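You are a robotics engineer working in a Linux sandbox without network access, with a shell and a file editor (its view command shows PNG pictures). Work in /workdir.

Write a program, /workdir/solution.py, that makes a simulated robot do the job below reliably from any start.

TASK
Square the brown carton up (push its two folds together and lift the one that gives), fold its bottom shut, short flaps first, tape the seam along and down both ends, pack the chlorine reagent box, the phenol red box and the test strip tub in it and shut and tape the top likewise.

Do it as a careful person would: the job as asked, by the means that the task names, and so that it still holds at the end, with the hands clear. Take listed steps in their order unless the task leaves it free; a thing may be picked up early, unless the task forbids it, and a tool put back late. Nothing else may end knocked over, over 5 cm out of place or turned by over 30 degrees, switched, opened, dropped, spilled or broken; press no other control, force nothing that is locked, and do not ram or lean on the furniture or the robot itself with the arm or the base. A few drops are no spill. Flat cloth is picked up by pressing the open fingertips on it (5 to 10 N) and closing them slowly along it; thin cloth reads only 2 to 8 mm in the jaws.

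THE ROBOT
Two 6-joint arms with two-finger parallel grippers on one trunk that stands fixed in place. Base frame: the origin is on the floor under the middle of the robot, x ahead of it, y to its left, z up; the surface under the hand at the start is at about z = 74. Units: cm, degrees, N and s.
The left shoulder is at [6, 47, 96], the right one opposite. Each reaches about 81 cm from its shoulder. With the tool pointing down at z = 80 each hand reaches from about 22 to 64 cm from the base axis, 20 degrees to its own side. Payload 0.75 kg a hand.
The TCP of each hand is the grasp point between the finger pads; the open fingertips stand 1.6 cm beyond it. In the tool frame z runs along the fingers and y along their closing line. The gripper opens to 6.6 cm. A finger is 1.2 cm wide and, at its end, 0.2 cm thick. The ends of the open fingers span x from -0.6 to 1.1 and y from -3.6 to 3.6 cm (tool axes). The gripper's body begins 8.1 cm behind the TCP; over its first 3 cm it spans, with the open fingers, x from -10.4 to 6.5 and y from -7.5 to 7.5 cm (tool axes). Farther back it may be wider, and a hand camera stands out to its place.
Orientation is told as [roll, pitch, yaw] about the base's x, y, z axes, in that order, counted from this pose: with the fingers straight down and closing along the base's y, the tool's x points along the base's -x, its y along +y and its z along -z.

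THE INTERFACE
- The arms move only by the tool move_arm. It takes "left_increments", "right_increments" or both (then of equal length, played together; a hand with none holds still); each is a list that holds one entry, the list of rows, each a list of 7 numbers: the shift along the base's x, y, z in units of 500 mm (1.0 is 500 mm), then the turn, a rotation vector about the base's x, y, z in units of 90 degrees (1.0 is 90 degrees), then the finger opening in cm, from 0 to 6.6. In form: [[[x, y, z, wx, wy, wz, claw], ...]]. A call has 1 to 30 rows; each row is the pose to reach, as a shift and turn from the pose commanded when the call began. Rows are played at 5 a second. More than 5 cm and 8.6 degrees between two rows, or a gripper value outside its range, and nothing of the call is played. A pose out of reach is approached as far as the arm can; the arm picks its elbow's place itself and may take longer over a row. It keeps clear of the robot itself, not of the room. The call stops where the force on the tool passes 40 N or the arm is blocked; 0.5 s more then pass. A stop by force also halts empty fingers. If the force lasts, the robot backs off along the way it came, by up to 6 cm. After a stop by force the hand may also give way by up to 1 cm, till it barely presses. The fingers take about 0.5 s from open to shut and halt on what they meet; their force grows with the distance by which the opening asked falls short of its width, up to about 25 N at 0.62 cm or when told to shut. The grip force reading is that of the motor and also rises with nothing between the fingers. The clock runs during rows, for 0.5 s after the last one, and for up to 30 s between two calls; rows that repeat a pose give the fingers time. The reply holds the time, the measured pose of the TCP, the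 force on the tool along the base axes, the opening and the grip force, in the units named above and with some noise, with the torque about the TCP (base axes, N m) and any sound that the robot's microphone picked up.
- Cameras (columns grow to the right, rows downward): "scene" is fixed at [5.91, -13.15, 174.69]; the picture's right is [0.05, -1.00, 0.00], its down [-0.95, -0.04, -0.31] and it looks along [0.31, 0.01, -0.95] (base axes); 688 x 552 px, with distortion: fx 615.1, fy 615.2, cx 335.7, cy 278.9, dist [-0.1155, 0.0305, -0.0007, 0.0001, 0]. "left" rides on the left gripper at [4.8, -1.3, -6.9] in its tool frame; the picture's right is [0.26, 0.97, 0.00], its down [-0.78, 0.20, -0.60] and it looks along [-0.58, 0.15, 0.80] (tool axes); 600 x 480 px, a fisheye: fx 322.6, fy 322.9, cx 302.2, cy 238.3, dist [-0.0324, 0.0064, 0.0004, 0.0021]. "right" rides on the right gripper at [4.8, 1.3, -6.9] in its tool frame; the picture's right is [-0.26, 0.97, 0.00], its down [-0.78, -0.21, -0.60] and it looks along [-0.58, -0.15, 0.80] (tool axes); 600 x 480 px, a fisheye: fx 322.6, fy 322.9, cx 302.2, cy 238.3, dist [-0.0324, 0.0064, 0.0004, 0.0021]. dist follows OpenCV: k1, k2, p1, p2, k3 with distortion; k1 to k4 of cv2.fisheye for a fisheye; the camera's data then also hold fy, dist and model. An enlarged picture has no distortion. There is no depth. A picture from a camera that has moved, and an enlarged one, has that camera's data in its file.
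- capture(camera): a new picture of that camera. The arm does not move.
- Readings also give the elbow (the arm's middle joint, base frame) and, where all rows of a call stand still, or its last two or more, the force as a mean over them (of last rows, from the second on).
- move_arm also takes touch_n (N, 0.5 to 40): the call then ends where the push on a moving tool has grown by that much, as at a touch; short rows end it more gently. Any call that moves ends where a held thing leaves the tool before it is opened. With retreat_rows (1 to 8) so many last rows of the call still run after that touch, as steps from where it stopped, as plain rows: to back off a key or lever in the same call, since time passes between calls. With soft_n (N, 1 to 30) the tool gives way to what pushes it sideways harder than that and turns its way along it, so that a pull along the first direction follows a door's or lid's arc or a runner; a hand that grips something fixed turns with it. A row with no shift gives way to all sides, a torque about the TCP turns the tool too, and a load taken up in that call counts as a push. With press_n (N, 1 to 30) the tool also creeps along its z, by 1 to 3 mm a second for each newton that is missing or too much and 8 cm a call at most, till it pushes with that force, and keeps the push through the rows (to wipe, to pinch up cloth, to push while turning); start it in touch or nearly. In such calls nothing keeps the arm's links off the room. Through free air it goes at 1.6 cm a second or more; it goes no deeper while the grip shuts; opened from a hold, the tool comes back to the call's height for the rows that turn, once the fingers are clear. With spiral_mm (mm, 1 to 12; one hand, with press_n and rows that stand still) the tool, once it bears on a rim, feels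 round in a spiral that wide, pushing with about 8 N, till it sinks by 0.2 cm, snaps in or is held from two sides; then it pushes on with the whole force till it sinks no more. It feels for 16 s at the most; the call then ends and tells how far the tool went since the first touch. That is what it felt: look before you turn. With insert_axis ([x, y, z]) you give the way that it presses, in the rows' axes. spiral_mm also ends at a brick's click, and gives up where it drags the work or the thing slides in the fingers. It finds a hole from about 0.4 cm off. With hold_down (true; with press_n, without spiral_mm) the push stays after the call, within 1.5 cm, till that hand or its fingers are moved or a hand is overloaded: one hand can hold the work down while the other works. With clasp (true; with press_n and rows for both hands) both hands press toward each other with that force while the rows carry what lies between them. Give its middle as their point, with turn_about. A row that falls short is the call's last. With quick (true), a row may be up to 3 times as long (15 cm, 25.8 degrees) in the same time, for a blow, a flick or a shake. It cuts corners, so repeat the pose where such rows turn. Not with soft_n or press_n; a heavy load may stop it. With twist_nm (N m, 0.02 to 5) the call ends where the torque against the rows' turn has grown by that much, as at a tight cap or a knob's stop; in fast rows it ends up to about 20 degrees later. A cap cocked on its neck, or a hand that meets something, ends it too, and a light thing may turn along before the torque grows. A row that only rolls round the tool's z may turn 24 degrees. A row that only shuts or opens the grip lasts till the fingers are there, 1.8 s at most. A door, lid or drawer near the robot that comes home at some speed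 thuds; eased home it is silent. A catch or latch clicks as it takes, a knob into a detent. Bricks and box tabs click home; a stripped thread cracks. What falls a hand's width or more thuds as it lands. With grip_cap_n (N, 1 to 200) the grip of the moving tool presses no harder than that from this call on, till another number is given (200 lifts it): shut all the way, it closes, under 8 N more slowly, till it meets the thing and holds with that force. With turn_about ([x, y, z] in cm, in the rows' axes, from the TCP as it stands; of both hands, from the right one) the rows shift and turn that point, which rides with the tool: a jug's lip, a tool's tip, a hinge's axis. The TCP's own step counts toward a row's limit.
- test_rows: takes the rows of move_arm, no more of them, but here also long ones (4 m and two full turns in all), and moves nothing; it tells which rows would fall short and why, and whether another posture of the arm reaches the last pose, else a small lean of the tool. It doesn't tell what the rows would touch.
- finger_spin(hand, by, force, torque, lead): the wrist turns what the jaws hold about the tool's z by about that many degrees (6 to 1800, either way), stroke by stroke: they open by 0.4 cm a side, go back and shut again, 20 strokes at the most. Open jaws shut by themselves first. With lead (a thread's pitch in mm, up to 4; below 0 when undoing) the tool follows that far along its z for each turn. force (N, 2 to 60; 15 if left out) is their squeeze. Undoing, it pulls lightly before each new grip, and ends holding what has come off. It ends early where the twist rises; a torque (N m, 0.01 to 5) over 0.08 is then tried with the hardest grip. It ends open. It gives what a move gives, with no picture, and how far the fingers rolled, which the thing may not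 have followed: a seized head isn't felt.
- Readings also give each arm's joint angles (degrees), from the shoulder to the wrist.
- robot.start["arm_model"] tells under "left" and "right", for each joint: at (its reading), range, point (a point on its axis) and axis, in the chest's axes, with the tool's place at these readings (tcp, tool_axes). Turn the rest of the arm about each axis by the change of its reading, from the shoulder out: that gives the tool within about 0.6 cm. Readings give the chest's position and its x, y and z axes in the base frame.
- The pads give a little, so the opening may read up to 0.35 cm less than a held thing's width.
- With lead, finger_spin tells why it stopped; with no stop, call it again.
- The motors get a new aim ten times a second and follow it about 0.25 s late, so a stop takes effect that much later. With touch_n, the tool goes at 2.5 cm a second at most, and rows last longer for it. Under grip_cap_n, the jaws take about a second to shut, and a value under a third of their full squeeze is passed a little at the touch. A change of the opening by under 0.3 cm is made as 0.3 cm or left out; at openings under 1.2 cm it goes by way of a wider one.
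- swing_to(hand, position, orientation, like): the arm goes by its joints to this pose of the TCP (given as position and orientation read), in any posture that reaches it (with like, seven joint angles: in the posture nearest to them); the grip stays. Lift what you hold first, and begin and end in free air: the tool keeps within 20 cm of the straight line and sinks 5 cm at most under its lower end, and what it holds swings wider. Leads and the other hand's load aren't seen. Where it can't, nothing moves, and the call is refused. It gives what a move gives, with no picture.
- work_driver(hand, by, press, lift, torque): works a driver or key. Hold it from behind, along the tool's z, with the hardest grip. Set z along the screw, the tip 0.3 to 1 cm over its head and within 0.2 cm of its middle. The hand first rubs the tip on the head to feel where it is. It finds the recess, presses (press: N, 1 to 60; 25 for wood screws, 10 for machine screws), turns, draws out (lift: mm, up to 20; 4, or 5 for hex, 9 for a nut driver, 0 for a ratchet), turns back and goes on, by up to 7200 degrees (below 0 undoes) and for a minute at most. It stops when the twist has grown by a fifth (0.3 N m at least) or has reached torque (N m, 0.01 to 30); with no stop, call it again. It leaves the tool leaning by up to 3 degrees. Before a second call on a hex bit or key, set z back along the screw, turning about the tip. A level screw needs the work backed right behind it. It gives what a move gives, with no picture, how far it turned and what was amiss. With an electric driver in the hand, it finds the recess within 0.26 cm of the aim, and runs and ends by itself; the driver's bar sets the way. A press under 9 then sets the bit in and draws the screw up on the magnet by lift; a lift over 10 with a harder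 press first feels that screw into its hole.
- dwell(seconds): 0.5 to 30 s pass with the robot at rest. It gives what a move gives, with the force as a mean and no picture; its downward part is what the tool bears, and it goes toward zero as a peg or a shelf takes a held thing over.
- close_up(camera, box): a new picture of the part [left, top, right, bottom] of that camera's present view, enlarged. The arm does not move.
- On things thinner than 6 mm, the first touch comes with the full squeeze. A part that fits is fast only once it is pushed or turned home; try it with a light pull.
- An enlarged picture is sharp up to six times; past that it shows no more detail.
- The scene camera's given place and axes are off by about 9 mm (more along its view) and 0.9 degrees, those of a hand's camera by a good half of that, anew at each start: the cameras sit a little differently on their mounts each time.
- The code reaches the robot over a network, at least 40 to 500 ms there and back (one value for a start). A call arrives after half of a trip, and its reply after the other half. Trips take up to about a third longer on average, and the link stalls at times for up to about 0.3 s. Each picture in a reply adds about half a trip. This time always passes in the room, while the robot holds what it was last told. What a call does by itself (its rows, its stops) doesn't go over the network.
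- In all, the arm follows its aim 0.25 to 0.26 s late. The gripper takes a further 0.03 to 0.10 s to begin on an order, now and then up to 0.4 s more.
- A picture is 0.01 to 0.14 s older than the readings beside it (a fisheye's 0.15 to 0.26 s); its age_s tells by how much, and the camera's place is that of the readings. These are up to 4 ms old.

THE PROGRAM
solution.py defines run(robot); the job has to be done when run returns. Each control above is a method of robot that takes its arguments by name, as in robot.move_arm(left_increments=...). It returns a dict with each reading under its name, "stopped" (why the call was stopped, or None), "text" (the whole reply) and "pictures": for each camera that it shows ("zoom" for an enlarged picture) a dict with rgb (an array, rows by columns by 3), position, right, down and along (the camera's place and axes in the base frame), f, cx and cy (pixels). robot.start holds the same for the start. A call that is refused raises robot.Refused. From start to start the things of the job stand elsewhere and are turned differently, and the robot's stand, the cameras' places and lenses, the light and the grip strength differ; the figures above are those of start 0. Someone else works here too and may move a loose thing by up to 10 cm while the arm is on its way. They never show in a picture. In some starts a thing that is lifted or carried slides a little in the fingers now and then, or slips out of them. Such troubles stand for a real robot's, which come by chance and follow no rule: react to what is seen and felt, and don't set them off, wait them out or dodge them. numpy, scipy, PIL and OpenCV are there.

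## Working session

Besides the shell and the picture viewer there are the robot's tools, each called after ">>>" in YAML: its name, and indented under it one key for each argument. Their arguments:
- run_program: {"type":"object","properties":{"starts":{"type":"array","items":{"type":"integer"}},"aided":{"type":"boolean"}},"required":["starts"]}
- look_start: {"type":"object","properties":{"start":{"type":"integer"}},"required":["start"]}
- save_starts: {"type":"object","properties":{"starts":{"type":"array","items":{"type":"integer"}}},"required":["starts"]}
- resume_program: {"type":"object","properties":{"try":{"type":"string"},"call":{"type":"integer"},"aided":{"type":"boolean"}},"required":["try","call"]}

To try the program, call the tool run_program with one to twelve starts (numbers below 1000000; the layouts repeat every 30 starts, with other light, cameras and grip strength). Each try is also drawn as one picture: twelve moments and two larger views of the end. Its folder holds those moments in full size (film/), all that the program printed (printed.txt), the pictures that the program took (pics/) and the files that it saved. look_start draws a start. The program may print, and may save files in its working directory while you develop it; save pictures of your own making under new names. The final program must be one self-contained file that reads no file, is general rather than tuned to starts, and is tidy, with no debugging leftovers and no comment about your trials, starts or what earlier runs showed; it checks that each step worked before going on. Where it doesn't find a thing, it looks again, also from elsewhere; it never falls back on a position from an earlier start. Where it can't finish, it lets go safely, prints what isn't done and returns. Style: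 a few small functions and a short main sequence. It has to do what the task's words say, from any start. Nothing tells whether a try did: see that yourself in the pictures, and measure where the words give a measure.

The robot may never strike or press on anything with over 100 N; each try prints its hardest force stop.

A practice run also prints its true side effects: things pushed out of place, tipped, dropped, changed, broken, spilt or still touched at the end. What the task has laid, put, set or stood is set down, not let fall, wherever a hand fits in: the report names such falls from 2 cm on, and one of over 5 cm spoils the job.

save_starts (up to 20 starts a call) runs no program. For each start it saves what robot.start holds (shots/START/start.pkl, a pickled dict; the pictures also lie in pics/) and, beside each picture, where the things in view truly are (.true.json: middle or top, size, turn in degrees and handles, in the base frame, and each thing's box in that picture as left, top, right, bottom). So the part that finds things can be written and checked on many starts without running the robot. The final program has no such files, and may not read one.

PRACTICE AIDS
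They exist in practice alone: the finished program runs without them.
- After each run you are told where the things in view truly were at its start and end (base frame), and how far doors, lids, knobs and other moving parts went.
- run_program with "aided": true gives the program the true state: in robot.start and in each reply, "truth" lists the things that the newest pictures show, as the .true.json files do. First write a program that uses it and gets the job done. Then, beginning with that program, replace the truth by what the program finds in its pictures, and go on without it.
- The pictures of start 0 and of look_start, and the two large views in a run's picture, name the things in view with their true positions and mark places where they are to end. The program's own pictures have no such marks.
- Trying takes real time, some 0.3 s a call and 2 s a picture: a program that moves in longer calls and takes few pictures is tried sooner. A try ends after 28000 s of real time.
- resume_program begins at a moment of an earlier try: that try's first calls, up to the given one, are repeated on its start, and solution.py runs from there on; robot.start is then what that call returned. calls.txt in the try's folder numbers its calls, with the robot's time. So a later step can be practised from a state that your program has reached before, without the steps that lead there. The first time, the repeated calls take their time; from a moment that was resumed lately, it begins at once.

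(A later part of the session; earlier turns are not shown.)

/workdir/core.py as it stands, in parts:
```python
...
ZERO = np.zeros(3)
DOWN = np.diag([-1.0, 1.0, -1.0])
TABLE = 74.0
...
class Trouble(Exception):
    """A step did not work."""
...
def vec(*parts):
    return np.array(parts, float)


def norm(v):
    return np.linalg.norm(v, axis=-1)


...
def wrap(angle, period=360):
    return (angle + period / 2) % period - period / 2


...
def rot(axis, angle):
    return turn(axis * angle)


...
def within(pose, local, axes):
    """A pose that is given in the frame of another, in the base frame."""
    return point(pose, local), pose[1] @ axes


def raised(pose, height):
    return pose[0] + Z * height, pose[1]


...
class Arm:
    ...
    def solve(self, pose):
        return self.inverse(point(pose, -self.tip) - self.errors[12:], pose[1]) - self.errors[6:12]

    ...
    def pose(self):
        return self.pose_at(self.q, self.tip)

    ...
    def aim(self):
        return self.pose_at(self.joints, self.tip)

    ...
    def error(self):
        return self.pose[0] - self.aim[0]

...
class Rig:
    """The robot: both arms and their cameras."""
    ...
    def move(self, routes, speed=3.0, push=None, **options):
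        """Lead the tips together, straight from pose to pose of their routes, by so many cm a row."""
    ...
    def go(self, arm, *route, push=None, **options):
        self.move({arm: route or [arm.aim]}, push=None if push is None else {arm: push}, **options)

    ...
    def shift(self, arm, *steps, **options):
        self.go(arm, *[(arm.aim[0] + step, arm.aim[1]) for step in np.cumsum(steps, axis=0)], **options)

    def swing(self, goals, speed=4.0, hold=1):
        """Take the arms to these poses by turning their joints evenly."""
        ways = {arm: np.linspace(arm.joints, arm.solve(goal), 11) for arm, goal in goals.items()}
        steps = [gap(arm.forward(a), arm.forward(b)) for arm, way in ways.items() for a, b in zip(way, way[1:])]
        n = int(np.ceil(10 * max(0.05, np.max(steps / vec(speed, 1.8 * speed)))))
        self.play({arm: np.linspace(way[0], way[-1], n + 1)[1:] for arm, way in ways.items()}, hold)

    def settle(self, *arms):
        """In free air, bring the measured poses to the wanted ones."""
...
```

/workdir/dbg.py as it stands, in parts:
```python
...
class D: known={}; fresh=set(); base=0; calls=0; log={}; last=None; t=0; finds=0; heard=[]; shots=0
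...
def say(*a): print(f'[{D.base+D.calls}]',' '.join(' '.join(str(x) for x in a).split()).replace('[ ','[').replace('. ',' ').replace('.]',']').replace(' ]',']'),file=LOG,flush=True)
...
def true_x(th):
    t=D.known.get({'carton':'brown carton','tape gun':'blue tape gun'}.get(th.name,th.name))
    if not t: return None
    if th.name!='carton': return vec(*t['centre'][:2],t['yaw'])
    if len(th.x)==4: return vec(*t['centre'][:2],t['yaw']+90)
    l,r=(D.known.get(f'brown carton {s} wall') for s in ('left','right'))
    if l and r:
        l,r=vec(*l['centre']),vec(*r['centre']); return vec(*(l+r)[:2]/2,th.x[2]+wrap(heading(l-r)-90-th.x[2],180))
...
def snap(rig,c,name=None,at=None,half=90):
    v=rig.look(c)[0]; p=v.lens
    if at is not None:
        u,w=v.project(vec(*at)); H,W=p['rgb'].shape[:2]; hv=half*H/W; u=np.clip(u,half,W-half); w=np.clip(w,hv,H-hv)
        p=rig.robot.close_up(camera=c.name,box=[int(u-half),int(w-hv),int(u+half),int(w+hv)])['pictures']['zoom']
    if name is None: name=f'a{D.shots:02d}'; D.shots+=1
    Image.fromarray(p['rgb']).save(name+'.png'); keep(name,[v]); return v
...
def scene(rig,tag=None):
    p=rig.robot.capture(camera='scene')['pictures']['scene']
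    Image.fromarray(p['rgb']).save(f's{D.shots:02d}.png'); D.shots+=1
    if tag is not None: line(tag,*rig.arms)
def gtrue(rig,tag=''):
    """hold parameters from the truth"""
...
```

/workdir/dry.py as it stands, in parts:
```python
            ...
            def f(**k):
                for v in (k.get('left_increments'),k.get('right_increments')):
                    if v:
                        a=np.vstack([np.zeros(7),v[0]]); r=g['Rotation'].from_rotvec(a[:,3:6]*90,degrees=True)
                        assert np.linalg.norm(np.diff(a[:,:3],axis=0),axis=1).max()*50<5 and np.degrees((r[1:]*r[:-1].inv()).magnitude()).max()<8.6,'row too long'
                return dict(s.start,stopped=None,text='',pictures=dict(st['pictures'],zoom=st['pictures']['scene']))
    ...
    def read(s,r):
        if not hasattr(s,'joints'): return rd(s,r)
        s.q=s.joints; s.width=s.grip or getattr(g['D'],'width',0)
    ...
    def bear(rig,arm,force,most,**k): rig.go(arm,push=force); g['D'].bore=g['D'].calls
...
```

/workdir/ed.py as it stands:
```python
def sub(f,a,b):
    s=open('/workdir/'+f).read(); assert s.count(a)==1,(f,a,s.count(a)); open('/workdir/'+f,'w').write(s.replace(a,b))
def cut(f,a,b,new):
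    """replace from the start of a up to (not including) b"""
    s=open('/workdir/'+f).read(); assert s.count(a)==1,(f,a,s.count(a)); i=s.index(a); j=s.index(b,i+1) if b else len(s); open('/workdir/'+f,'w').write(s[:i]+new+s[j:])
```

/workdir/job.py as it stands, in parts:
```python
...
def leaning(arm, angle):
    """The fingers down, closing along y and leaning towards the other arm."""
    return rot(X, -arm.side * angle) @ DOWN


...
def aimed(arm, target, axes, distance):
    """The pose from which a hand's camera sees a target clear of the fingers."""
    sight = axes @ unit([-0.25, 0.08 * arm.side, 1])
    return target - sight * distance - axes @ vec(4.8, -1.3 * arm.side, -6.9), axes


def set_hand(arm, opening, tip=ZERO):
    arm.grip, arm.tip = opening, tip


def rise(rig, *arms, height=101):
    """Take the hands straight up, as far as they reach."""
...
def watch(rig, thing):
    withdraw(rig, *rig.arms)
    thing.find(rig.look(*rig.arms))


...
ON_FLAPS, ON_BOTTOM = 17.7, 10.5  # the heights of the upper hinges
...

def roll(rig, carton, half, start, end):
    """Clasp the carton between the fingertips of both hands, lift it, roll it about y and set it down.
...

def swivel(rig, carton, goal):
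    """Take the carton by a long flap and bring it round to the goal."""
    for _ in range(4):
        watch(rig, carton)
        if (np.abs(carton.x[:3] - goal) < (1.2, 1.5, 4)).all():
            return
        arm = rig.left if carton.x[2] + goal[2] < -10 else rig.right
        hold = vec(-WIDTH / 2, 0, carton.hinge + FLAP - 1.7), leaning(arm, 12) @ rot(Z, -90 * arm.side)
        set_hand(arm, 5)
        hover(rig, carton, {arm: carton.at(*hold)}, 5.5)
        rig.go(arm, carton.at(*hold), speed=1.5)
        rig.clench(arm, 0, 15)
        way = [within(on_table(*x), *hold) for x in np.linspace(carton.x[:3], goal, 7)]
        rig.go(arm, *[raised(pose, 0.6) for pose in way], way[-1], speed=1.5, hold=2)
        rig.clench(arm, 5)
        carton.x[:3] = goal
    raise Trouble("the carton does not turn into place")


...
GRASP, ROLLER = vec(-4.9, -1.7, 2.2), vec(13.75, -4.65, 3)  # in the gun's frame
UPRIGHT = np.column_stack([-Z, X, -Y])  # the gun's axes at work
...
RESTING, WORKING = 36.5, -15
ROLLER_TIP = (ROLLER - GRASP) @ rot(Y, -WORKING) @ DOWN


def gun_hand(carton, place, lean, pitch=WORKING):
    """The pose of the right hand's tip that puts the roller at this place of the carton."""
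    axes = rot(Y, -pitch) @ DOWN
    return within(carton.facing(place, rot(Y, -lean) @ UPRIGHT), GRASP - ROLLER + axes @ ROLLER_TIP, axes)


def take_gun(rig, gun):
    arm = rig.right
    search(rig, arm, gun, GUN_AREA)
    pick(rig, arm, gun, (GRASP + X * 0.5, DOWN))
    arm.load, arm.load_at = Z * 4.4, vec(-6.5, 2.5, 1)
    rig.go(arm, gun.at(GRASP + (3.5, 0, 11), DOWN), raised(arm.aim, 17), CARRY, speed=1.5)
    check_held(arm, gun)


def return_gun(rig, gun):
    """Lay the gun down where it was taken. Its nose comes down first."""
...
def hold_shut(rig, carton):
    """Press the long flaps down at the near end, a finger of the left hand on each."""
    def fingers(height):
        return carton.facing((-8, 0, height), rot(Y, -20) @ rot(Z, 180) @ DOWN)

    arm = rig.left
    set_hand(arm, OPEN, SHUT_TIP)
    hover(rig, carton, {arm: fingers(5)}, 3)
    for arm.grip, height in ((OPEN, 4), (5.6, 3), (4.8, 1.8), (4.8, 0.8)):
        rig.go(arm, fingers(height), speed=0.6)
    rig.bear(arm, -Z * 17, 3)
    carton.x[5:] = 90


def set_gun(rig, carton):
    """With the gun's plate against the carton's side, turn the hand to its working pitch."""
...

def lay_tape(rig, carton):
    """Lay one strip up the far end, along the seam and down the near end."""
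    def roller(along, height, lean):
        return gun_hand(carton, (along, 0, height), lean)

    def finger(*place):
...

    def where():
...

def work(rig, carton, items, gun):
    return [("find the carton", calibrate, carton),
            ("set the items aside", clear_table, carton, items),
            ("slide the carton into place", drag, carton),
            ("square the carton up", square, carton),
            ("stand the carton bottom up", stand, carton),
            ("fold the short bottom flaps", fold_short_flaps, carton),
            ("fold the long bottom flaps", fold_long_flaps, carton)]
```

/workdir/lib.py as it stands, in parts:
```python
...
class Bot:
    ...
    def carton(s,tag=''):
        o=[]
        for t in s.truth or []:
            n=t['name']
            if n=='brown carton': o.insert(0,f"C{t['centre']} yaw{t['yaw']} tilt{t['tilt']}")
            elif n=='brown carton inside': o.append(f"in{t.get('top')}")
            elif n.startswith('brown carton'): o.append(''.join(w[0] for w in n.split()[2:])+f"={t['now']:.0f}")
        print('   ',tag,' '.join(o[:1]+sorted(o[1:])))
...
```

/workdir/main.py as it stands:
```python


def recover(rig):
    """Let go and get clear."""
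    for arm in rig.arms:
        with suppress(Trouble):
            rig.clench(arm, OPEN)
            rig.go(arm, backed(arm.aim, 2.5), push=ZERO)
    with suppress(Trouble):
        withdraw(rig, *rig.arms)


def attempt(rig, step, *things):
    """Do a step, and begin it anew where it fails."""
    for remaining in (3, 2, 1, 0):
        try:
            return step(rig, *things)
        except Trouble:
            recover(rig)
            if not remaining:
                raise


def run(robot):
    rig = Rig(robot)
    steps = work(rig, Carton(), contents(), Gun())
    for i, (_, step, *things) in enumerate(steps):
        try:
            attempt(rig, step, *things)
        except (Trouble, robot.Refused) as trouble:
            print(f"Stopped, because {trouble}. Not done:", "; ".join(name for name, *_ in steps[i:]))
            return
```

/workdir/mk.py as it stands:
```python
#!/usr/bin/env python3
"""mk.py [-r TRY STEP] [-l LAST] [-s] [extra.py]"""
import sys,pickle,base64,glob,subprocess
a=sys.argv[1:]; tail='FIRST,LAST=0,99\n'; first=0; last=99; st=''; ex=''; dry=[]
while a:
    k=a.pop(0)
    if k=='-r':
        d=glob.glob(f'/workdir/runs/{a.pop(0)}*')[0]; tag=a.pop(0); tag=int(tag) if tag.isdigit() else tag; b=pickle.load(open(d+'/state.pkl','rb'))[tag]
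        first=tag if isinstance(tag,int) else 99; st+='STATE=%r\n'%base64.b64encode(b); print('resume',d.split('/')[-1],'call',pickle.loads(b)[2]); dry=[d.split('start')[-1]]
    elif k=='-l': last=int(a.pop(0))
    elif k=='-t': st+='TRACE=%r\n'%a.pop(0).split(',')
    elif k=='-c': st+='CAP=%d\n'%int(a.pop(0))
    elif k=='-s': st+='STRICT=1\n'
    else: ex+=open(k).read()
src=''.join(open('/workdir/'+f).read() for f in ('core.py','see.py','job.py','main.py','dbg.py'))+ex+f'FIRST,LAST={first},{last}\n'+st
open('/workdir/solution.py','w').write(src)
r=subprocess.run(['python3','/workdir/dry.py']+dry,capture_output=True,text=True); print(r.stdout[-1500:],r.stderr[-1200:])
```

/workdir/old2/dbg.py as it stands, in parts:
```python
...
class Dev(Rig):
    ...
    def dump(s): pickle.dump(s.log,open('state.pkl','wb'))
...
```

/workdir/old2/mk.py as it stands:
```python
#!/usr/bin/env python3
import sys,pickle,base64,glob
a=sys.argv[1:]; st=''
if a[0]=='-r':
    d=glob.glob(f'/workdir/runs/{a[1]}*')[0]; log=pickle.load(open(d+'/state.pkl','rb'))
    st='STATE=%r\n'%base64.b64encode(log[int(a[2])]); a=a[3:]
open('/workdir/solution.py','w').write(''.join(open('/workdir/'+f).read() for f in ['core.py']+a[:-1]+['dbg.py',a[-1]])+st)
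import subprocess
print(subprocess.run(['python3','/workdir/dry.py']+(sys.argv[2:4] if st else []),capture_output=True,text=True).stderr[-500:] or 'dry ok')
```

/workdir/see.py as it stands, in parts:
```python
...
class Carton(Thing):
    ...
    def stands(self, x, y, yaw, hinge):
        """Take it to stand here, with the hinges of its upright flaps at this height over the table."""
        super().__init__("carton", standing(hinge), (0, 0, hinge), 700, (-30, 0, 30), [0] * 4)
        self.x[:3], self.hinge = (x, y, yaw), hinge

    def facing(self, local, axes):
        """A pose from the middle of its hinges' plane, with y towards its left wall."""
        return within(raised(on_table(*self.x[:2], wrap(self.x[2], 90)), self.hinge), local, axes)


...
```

View /workdir/v/m.jpg

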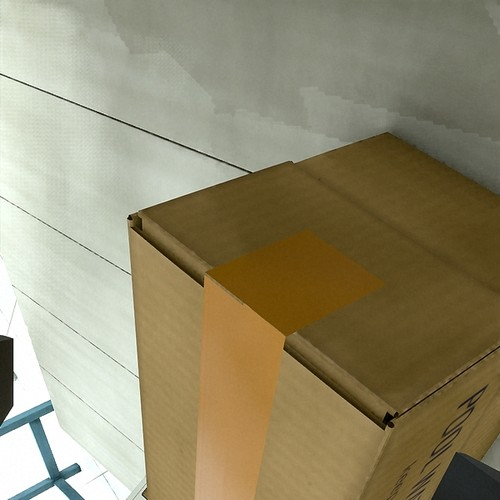

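```bash
cd /workdir && python3 - <<'E'
from ed import *
cut('job.py','def gun_hand(','def take_gun','''def roller(carton, place, lean, pitch=WORKING):
    """The pose of the right hand's tip that puts the gun's roller at this place of the carton."""
    axes = rot(Y, -pitch) @ DOWN
    return within(carton.facing(place, rot(Y, -lean) @ UPRIGHT), GRASP - ROLLER + axes @ ROLLER_TIP, axes)


''')
s=open('job.py').read().replace('gun_hand(carton','roller(carton'); open('job.py','w').write(s)
cut('job.py','def lay_tape','def work(','''def tape_end(rig, carton, end, start, finish):
    """Roll tape over the far (1) or the near (-1) end wall; start and finish are the roller's height and lean."""
    def wall(off, height, lean):
        return roller(carton, (end * (12.7 + off), 0, height), lean)

    (left, right), out = rig.arms, carton.facing(ZERO, np.eye(3))[1][:, 0] * end
    for force in (6, 7, 8):
        rips, depth = rig.rips, force * (0.28 if end > 0 else 0.1)  # the gun gives in the fingers
        rig.go(right, wall(1, *start), speed=1, hold=1)
        rig.move({right: [wall(-depth, *start)], left: [left.aim]},
                 push={right: -out * force, left: out * 3 - Z * HOLDING}, speed=0.5, hold=2)
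        rig.go(right, wall(-depth, *finish), speed=0.4, hold=1)
        rig.move({right: [wall(0.3, *finish)], left: [left.aim]}, push={right: ZERO, left: -Z * HOLDING}, speed=0.5)
        if rig.rips >= rips + 2:
            return
    raise Trouble("the tape does not stick to the end wall")


def tape_seam(rig, carton):
    """Roll the tape on along the seam, the left hand making way. Gives the roller's height there."""
    def seam(along, height, lean=11):
        return roller(carton, (along, 0, height), lean)

    def finger(*place):
        return carton.facing(place, leaning(left, 45) @ rot(Z, 135))

    (left, right), rips = rig.arms, rig.rips
    rig.go(right, seam(12.8, 2.4, 9), seam(11.8, 3.3), seam(10.2, 3.3), speed=0.6, hold=1)
    rig.bear(right, -Z * 8, 3)
    top = right.aim[0][2] - TABLE - carton.hinge
    rig.go(right, seam(1, top), speed=0.4, hold=1)
    rig.go(left, raised(left.aim, 3), finger(-8, 12, 5), push=ZERO)
    rig.go(right, seam(-10.8, top), speed=0.4, hold=1)
    if rig.rips < rips + 5:
        raise Trouble("the tape does not stick to the seam")
    left.grip = 0
    rig.go(left, finger(5, 12, 5), finger(5, 3.5, 3), finger(5, 3.5, 1), speed=2)
    rig.bear(left, -Z * HOLDING, 3)
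    rig.go(right, seam(-11, top + 0.6), push=ZERO, speed=0.5)
    rig.go(right, seam(-11.5, top + 0.8, 50), seam(-13.3, top, 55), speed=1.2)
    return top


def tape(rig, carton, gun):
    """Lay one strip up the far end, along the seam and down the near end."""
    left, right = rig.arms
    take_gun(rig, gun)
    hold_shut(rig, carton)
    set_gun(rig, carton)
    tape_end(rig, carton, 1, (-5, -2), (0, 5))
    top = tape_seam(rig, carton)
    tape_end(rig, carton, -1, (top - 3.7, 57), (top - 6.6, 57))
    rig.go(right, roller(carton, (-14.5, 0, 0), 50), roller(carton, (-14.5, 0, 4), 45),
           roller(carton, (-8, -18, 6), 15), speed=2)
    rig.shift(left, Z * 4, Y * 10 + Z * 3, push=ZERO)
    return_gun(rig, gun)


''')
sub('job.py','rig.bear(arm, -Z * 17, 3)','rig.bear(arm, -Z * HOLDING, 3)')
sub('job.py','''ROLLER_TIP = (''','''HOLDING = 17  # the force with which the left hand holds the carton down
ROLLER_TIP = (''')
sub('job.py','''roller(carton, (14.5, -13, -3), 9), speed=1.5)''','''roller(carton, (14.5, -13, -3), 9),
           roller(carton, (14.5, 0, -5), 9), speed=1.5, hold=1)
    rig.settle(arm)''')
sub('job.py','''def swivel(''','''def turn_over(rig, carton):
    """Stand the carton on its taped bottom."""
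    watch(rig, carton)
    start = (*carton.x[:2], TABLE + 8.8, wrap(carton.x[2], 180), 180, -25)
    roll(rig, carton, 7.85, start, (*TURNED[:2], TABLE + 9.3, 0, 0, 15))
    carton.stands(*TURNED, ON_BOTTOM)


def swivel(''')
sub('job.py','ACROSS, ALONG = vec(39, 0, 0), vec(36.5, -7, 80)  # where the carton is worked on, by the way its seam runs','ACROSS, ALONG, TURNED = vec(39, 0, 0), vec(36.5, -7, 80), vec(39, -3, -90)  # the places where it is worked on')
sub('job.py','''long bottom flaps", fold_long_flaps, carton)]''','''long bottom flaps", fold_long_flaps, carton),
            ("tape the bottom", tape, carton, gun),
            ("turn the carton over", turn_over, carton)]''')
sub('job.py','wrap(carton.x[2], 180), 180','wrap(carton.x[2], 90), 180')
E
cat > x1.py <<'E'
_pl=Rig.play
def pl(rig,tracks,*a,**k):
    _pl(rig,tracks,*a,**k); st=traceback.extract_stack()
    fs=[f for f in st if f.name in ('tape_end','tape_seam')]
    if fs and not any(f.name in('settle','search','pick','bear') for f in st) and 'blue tape gun' in D.known and rig.right in tracks:
        c=D.things[0]; F=c.facing(ZERO,np.eye(3)); o=f'{(fs[-1].line or "")[4:30]}|'; arm=rig.right
        o+=f" {((arm.pose[0]-F[0])@F[1]).round(1)} e{(arm.error@F[1]).round(1)}"
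        gtrue(rig,o+f" T{D.last['right_ft_torque'][1]} F{norm(vec(*D.last['right_force'])):.0f} C{(true_x(c)-c.x[:3]+(-0.7,-0.1,0)).round(1)}")
    if any(f.name=='roll' for f in st) and not any(f.name in('settle','swing','hover') for f in st): scene(rig,'roll')
Rig.play=pl
E
cat > x2.py <<'E'
def extra(rig,carton,items,gun):
    L,R=rig.arms; watch(rig,carton)
    rise(rig,L,R); set_hand(L,6)
    p=vec(36,2,104); rig.swing({L:(p,DOWN)},hold=2)
    P=aimed(R,p+Z*10,leaning(R,85),32); say(R.solve(P).round(0),P[0]); rig.swing({R:P},hold=2); snap(rig,R); pickle.dump(L.pose,open('h0.pkl','wb'))
    rig.swing({L:(p,rot(Z,-90)@DOWN)},hold=2); snap(rig,R); pickle.dump(L.pose,open('h1.pkl','wb'))
    rig.swing({L:(p+(0,6,4),leaning(L,75))},hold=2); snap(rig,R); pickle.dump(L.pose,open('h2.pkl','wb'))
E
python3 mk.py -r 082 7 -s -c 220 x1.py x2.py;  VERBOSE=1 python3 dry.py 12 | tail
```

```text
resume 082_start12 call 291
12
 dry
 ['[291] == 7 tape the bottom t=0']
 [327] TROUBLE the tape does not stick to the end wall ['tape', 'tape_end']
 
[291] == 7 tape the bottom t=0
[327] TROUBLE the tape does not stick to the end wall ['tape', 'tape_end']
[327] L[29 -4.6 92.5] e[0 0 0] F[0 -0 0] w4.8 R[49.5 -8.9 91.7] e[0 0 0] F[0 1 0] w2.3 C[36.0, -13.9, 86.6] y-12 t90 W=92 bb=43 bt=-1 fb=45 ft=2 lb=88 rb=88

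12
 dry
 ['[291] == 7 tape the bottom t=0']
 [327] TROUBLE the tape does not stick to the end wall ['tape', 'tape_end']
```

```bash
cd /workdir; ls; wc -l core.py see.py job.py main.py dbg.py mk.py dry.py; ls runs | tail -15
```

```text
an20.py
an21.py
an22.py
an23.py
an24.py
an25.py
an26.py
an27.py
an28.py
an29.py
an30.py
an31.py
core.py
dbg.py
dev.py
dry.py
dry_extra.py
ed.py
job.py
kin.py
lg
lib.py
main.py
mk.py
mk.sh
mont.py
ms
off.py
old
old2
pics
reg.py
runs
see.py
shots
solution.py
start0
tab.py
tr_
v
x.py
x1.py
x2.py
  325 core.py
  327 see.py
  565 job.py
   32 main.py
  126 dbg.py
   17 mk.py
   49 dry.py
 1441 total
072_start12
073_start12
074_start12
075_start12
076_start12
077_start12
078_start12
079_start12
080_start12
081_start12
082_start12
083_start12
084_start12
085_start12
086_start12
```

```bash
cd /workdir; cat core.py
```

```text
"""Square a carton up, shut and tape its bottom, pack three things, shut and tape its top.

Lengths are in cm, angles in degrees and forces in N. A pose is (position, axes) in the base frame.
"""
import re
from collections import namedtuple
from contextlib import suppress
from itertools import chain, islice, product

import cv2
import numpy as np
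from scipy.spatial.transform import Rotation

X, Y, Z = np.eye(3)
ZERO = np.zeros(3)
DOWN = np.diag([-1.0, 1.0, -1.0])
TABLE = 74.0
OPEN = 6.6


class Trouble(Exception):
    """A step did not work."""


# ---------------------------------------------------------------- geometry

def vec(*parts):
    return np.array(parts, float)


def norm(v):
    return np.linalg.norm(v, axis=-1)


def unit(v):
    return np.asarray(v, float) / norm(v)


def cos(angle):
    return np.cos(np.radians(angle))


def sin(angle):
    return np.sin(np.radians(angle))


def wrap(angle, period=360):
    return (angle + period / 2) % period - period / 2


def heading(v):
    return np.degrees(np.arctan2(v[1], v[0]))


def turn(vector):
    return cv2.Rodrigues(np.radians(vector))[0]


def rot(axis, angle):
    return turn(axis * angle)


def rotvec(R):
    return Rotation.from_matrix(R).as_rotvec(degrees=True)


def point(pose, local):
    return pose[0] + np.asarray(local) @ pose[1].T


def within(pose, local, axes):
    """A pose that is given in the frame of another, in the base frame."""
    return point(pose, local), pose[1] @ axes


def raised(pose, height):
    return pose[0] + Z * height, pose[1]


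def backed(pose, distance):
    return point(pose, -Z * distance), pose[1]


def on_table(x, y, yaw):
    return vec(x, y, TABLE), rot(Z, yaw)


def between(a, b, share):
    """The pose that lies this share of the way from a to b."""
    return a[0] + (b[0] - a[0]) * share, turn(rotvec(b[1] @ a[1].T) * share) @ a[1]


def gap(a, b):
    """The distance and the angle between two poses."""
    return norm(b[0] - a[0]), norm(rotvec(b[1] @ a[1].T))


# ---------------------------------------------------------------- arms

UPPER, FORE, HAND, CRANK = 30.58, 30.0, 19.97, 11.24
JOINT_RANGE = np.array([[-170, 170], [-100, 67], [26, 170], [-170, 170], [10, 122], [-170, 170]])
STIFFNESS = vec(90, 300, 235, 70, 180, 13)  # N m a radian
FLANGE = np.array([[0.0, 0, 1], [0, 1, 0], [-1, 0, 0]])


class Arm:
    """One arm: its kinematics, its readings and the lag of its soft joints. Its poses are those of its tip."""

    def __init__(self, name, reply):
        self.name = name
        self.side = 1 if name == "left" else -1
        self.shoulder = vec(6, 47 * self.side, 96)
        self.errors = np.zeros(15)  # the camera's place and axes, the joints' zeros, the shoulder's place
        self.whites = []  # the table's colour in its camera's pictures
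        self.grip = OPEN
        self.tip, self.push = ZERO, ZERO  # the point of the tool that does the work, and the force it is to exert
        self.load_at, self.load = ZERO, ZERO  # the same for a weight that is carried
        self.read(reply)
        self.rebase()

    def read(self, reply):
        R = Rotation.from_euler("xyz", reply[self.name + "_orientation"], degrees=True).as_matrix() @ DOWN
        self.q = self.inverse(vec(*reply[self.name + "_position"]), R)
        self.width = reply[self.name + "_grip_width"]

    def rebase(self):
        """Take the measured pose as the one wanted."""
        self.joints = self.turning_point = self.q
        self.lagging, self.trim, self.push = vec(0, -0.7, -0.1, 0, 0, 0), np.zeros(6), ZERO
        self.command = self.forward(self.q - self.lag(self.q))

    def forward(self, q):
        R = rot(Z, -self.side * q[0]) @ rot(Y, q[1])
        wrist = self.shoulder + R @ vec(sin(CRANK), 0, cos(CRANK)) * UPPER
        R = R @ rot(Y, q[2] - 90)
        wrist = wrist + R[:, 0] * FORE
        R = R @ rot(X, -self.side * q[3]) @ rot(Y, q[4]) @ rot(X, -self.side * q[5]) @ FLANGE
        return wrist + R[:, 2] * HAND, R

    def inverse(self, p, R):
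        """The joints for a pose of the TCP, with the elbow up and the wrist bent forward."""
        d = p - R[:, 2] * HAND - self.shoulder
        reach, span = norm(d[:2]), norm(d)
        bend = np.arccos(np.clip((UPPER ** 2 + span ** 2 - FORE ** 2) / (2 * UPPER * span), -1, 1))
        upper = heading((reach, d[2])) + np.degrees(bend)
        fore = heading((reach - UPPER * cos(upper), d[2] - UPPER * sin(upper)))
        wrist = (rot(Z, heading(d)) @ rot(Y, -fore)).T @ R @ FLANGE.T
        a, b, c = Rotation.from_matrix(wrist).as_euler("XYX", degrees=True)
        s = -self.side
        return vec(s * heading(d), 90 - CRANK - upper, CRANK + upper - fore, s * a, b, s * c)

    def pose_at(self, q, tip=ZERO):
        """Where this point of the tool truly is at these readings."""
        p, R = self.forward(q + self.errors[6:12])
        return p + self.errors[12:] + R @ tip, R

    def solve(self, pose):
        return self.inverse(point(pose, -self.tip) - self.errors[12:], pose[1]) - self.errors[6:12]

    def reaches(self, *poses):
        return all(((q > JOINT_RANGE[:, 0]) & (q < JOINT_RANGE[:, 1])).all() for q in map(self.solve, poses))

    @property
    def pose(self):
        return self.pose_at(self.q, self.tip)

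    @property
    def aim(self):
        return self.pose_at(self.joints, self.tip)

    @property
    def error(self):
        return self.pose[0] - self.aim[0]

    def lag(self, q):
        """How far the joints rest from their command, through gravity and friction."""
        elbow = cos(q[1] + q[2] - 90)
        shoulder = elbow + 1.58 * sin(q[1] + CRANK)
        sag = vec(0, 0.53 * shoulder, 0.38 * elbow, 0, 0, 0)
        friction = vec(0.12, 0.39 * shoulder + 0.09, 0.36 * elbow + 0.1, 0.14, 0.14, 0.14)
        return sag + friction * self.lagging

    def give(self, q, force, at):
        """How far the command must lead the joints for this point of the tool to exert a force."""
        if not force.any():
            return 0
        points = np.array([self.pose_at(q + step, at)[0] for step in np.eye(7, 6, -1) * 0.1])
        return np.degrees((points[1:] - points[0]) @ force / 100 / np.radians(0.1) / STIFFNESS)

    def lead(self, q):
        """Set the command that brings the joints to these readings, coming from the last ones."""
        moved = np.abs(q - self.turning_point) > 0.06
        self.lagging = np.where(moved, np.sign(self.turning_point - q), self.lagging)
        self.turning_point = np.where(moved, q, self.turning_point)
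        self.trim = self.trim * np.exp(-np.abs(q - self.joints) / 15)
        self.joints = q
        strain = self.give(q, self.push, self.tip) + self.give(q, self.load, self.load_at)
        self.command = self.forward(q - self.lag(q) + self.trim + strain)

    def correct(self):
        """Make the next command take up what the joints still lack."""
        lack = self.joints - self.q
        off = np.abs(lack) > 0.08
        same_way = np.sign(lack) == -self.lagging
        self.trim = np.clip(self.trim + np.where(off, np.where(same_way, lack, 0.4 * lack), 0), -2, 2)
        self.lagging = np.where(off, -np.sign(lack), self.lagging)

    def resync(self):
        """After a long move in free air, put what is amiss down to the reckoning of the command."""
        (p, R), (wanted, axes) = self.forward(self.q), self.forward(self.joints)
        self.command = self.command[0] + p - wanted, R @ axes.T @ self.command[1]


class Rig:
    """The robot: both arms and their cameras."""

    def __init__(self, robot):
        self.robot = robot
        self.left, self.right = self.arms = Arm("left", robot.start), Arm("right", robot.start)
        self.rips = 0  # how often tape was heard to come off the roll

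    @property
    def free(self):
        return [arm for arm in self.arms if not arm.load.any()]

    def take(self, reply):
        for arm in self.arms:
            arm.read(reply)
        self.rips += sum(line.count("rip") for line in reply["text"].splitlines() if line.startswith("heard"))
        if reply["stopped"] and "left the tool" not in reply["stopped"]:
            for arm in self.arms:
                arm.rebase()
            raise Trouble(reply["stopped"])

    def send(self, arms, commands, **options):
        """Go on from the first of these commands through the others. Something sliding off a finger is no hindrance."""
        steps = commands[:1]
        for command in commands[1:]:
            legs = list(zip(steps[-1], command))
            parts = int(np.max([gap(*leg) for leg in legs] / vec(4.7, 8.2))) + 1
            steps += [[between(*leg, (k + 1) / parts) for leg in legs] for k in range(parts)]
        while steps[1:]:
            call = {}
            for arm, ((p, R), *poses) in zip(arms, zip(*steps[:31])):
                rows = [[*(to - p) / 50, *rotvec(axes @ R.T) / 90, arm.grip] for to, axes in poses]
                call[arm.name + "_increments"] = [np.array(rows).tolist()]
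            reply = self.robot.move_arm(**call, **options)
            self.take(reply)
            if reply["stopped"]:
                row = re.search(r"row (\d+)", reply["stopped"])
                rest = steps[int(row[1]) if row else len(rows):]
                return self.send(arms, [[arm.forward(arm.q) for arm in arms], *rest], **options)
            steps = steps[30:]

    def play(self, tracks, hold=0, push=None, **options):
        """Play rows of joint readings for one or both arms, while their pushes change evenly."""
        n = max(len(rows) for rows in tracks.values())
        pushes = {arm: np.linspace(arm.push, (push or {}).get(arm, arm.push), n + 1)[1:] for arm in tracks}
        commands = [[arm.command for arm in tracks]]
        for i in range(n):
            for arm, rows in tracks.items():
                arm.push = pushes[arm][i]
                arm.lead(rows[i])
            commands.append([arm.command for arm in tracks])
        self.send(list(tracks), commands + commands[-1:] * hold, **options)

    def move(self, routes, speed=3.0, push=None, **options):
        """Lead the tips together, straight from pose to pose of their routes, by so many cm a row."""
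        change = max([norm(force - arm.push) for arm, force in (push or {}).items()], default=0)
        stations = list(zip(*([arm.aim, *route] for arm, route in routes.items())))
        tracks = {arm: [] for arm in routes}
        for starts, ends in zip(stations, stations[1:]):
            distance, angle = np.max([gap(a, b) for a, b in zip(starts, ends)], axis=0)
            n = int(np.ceil(max(0.5, distance / speed, angle / min(6, 4 * speed), change / 2.5 / len(stations[1:]))))
            for arm, a, b in zip(routes, starts, ends):
                tracks[arm] += [arm.solve(between(a, b, (i + 1) / n)) for i in range(n)]
        self.play(tracks, push=push, **options)

    def go(self, arm, *route, push=None, **options):
        self.move({arm: route or [arm.aim]}, push=None if push is None else {arm: push}, **options)

    def both(self, pose, stations, **options):
        """Move both arms through the poses that pose(arm, *station) gives."""
        self.move({arm: [pose(arm, *station) for station in stations] for arm in self.arms}, **options)

    def shift(self, arm, *steps, **options):
        self.go(arm, *[(arm.aim[0] + step, arm.aim[1]) for step in np.cumsum(steps, axis=0)], **options)

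    def swing(self, goals, speed=4.0, hold=1):
        """Take the arms to these poses by turning their joints evenly."""
        ways = {arm: np.linspace(arm.joints, arm.solve(goal), 11) for arm, goal in goals.items()}
        steps = [gap(arm.forward(a), arm.forward(b)) for arm, way in ways.items() for a, b in zip(way, way[1:])]
        n = int(np.ceil(10 * max(0.05, np.max(steps / vec(speed, 1.8 * speed)))))
        self.play({arm: np.linspace(way[0], way[-1], n + 1)[1:] for arm, way in ways.items()}, hold)

    def settle(self, *arms):
        """In free air, bring the measured poses to the wanted ones."""
        for _ in range(3):
            off = [arm for arm in arms if norm(arm.error) > 0.12]
            if not off:
                return
            for arm in off:
                arm.correct()
            self.move({arm: [arm.aim] for arm in off}, hold=1)

    def bear(self, arm, force, most):
        """Advance the tip along a force till it exerts it."""
        way, start = unit(force), arm.aim[0]
        while (arm.aim[0] - start) @ way < most:
            before = arm.pose[0]
            self.shift(arm, way * (max(arm.error @ way, 0) + 0.35), push=force, hold=2)
            lack = -arm.error @ way
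            if lack > (0.25 if (arm.pose[0] - before) @ way < 0.1 else 0.7):
                return self.shift(arm, -way * lack)
        raise Trouble(f"the {arm.name} hand met nothing")

    def clench(self, arm, opening, force=200):
        arm.grip = opening
        self.go(arm, hold=5, grip_cap_n=force)

    def wait(self, seconds):
        self.take(self.robot.dwell(seconds=seconds))

    def look(self, *arms):
        return [View(self.robot.capture(camera=arm.name)["pictures"][arm.name], arm) for arm in arms]
```

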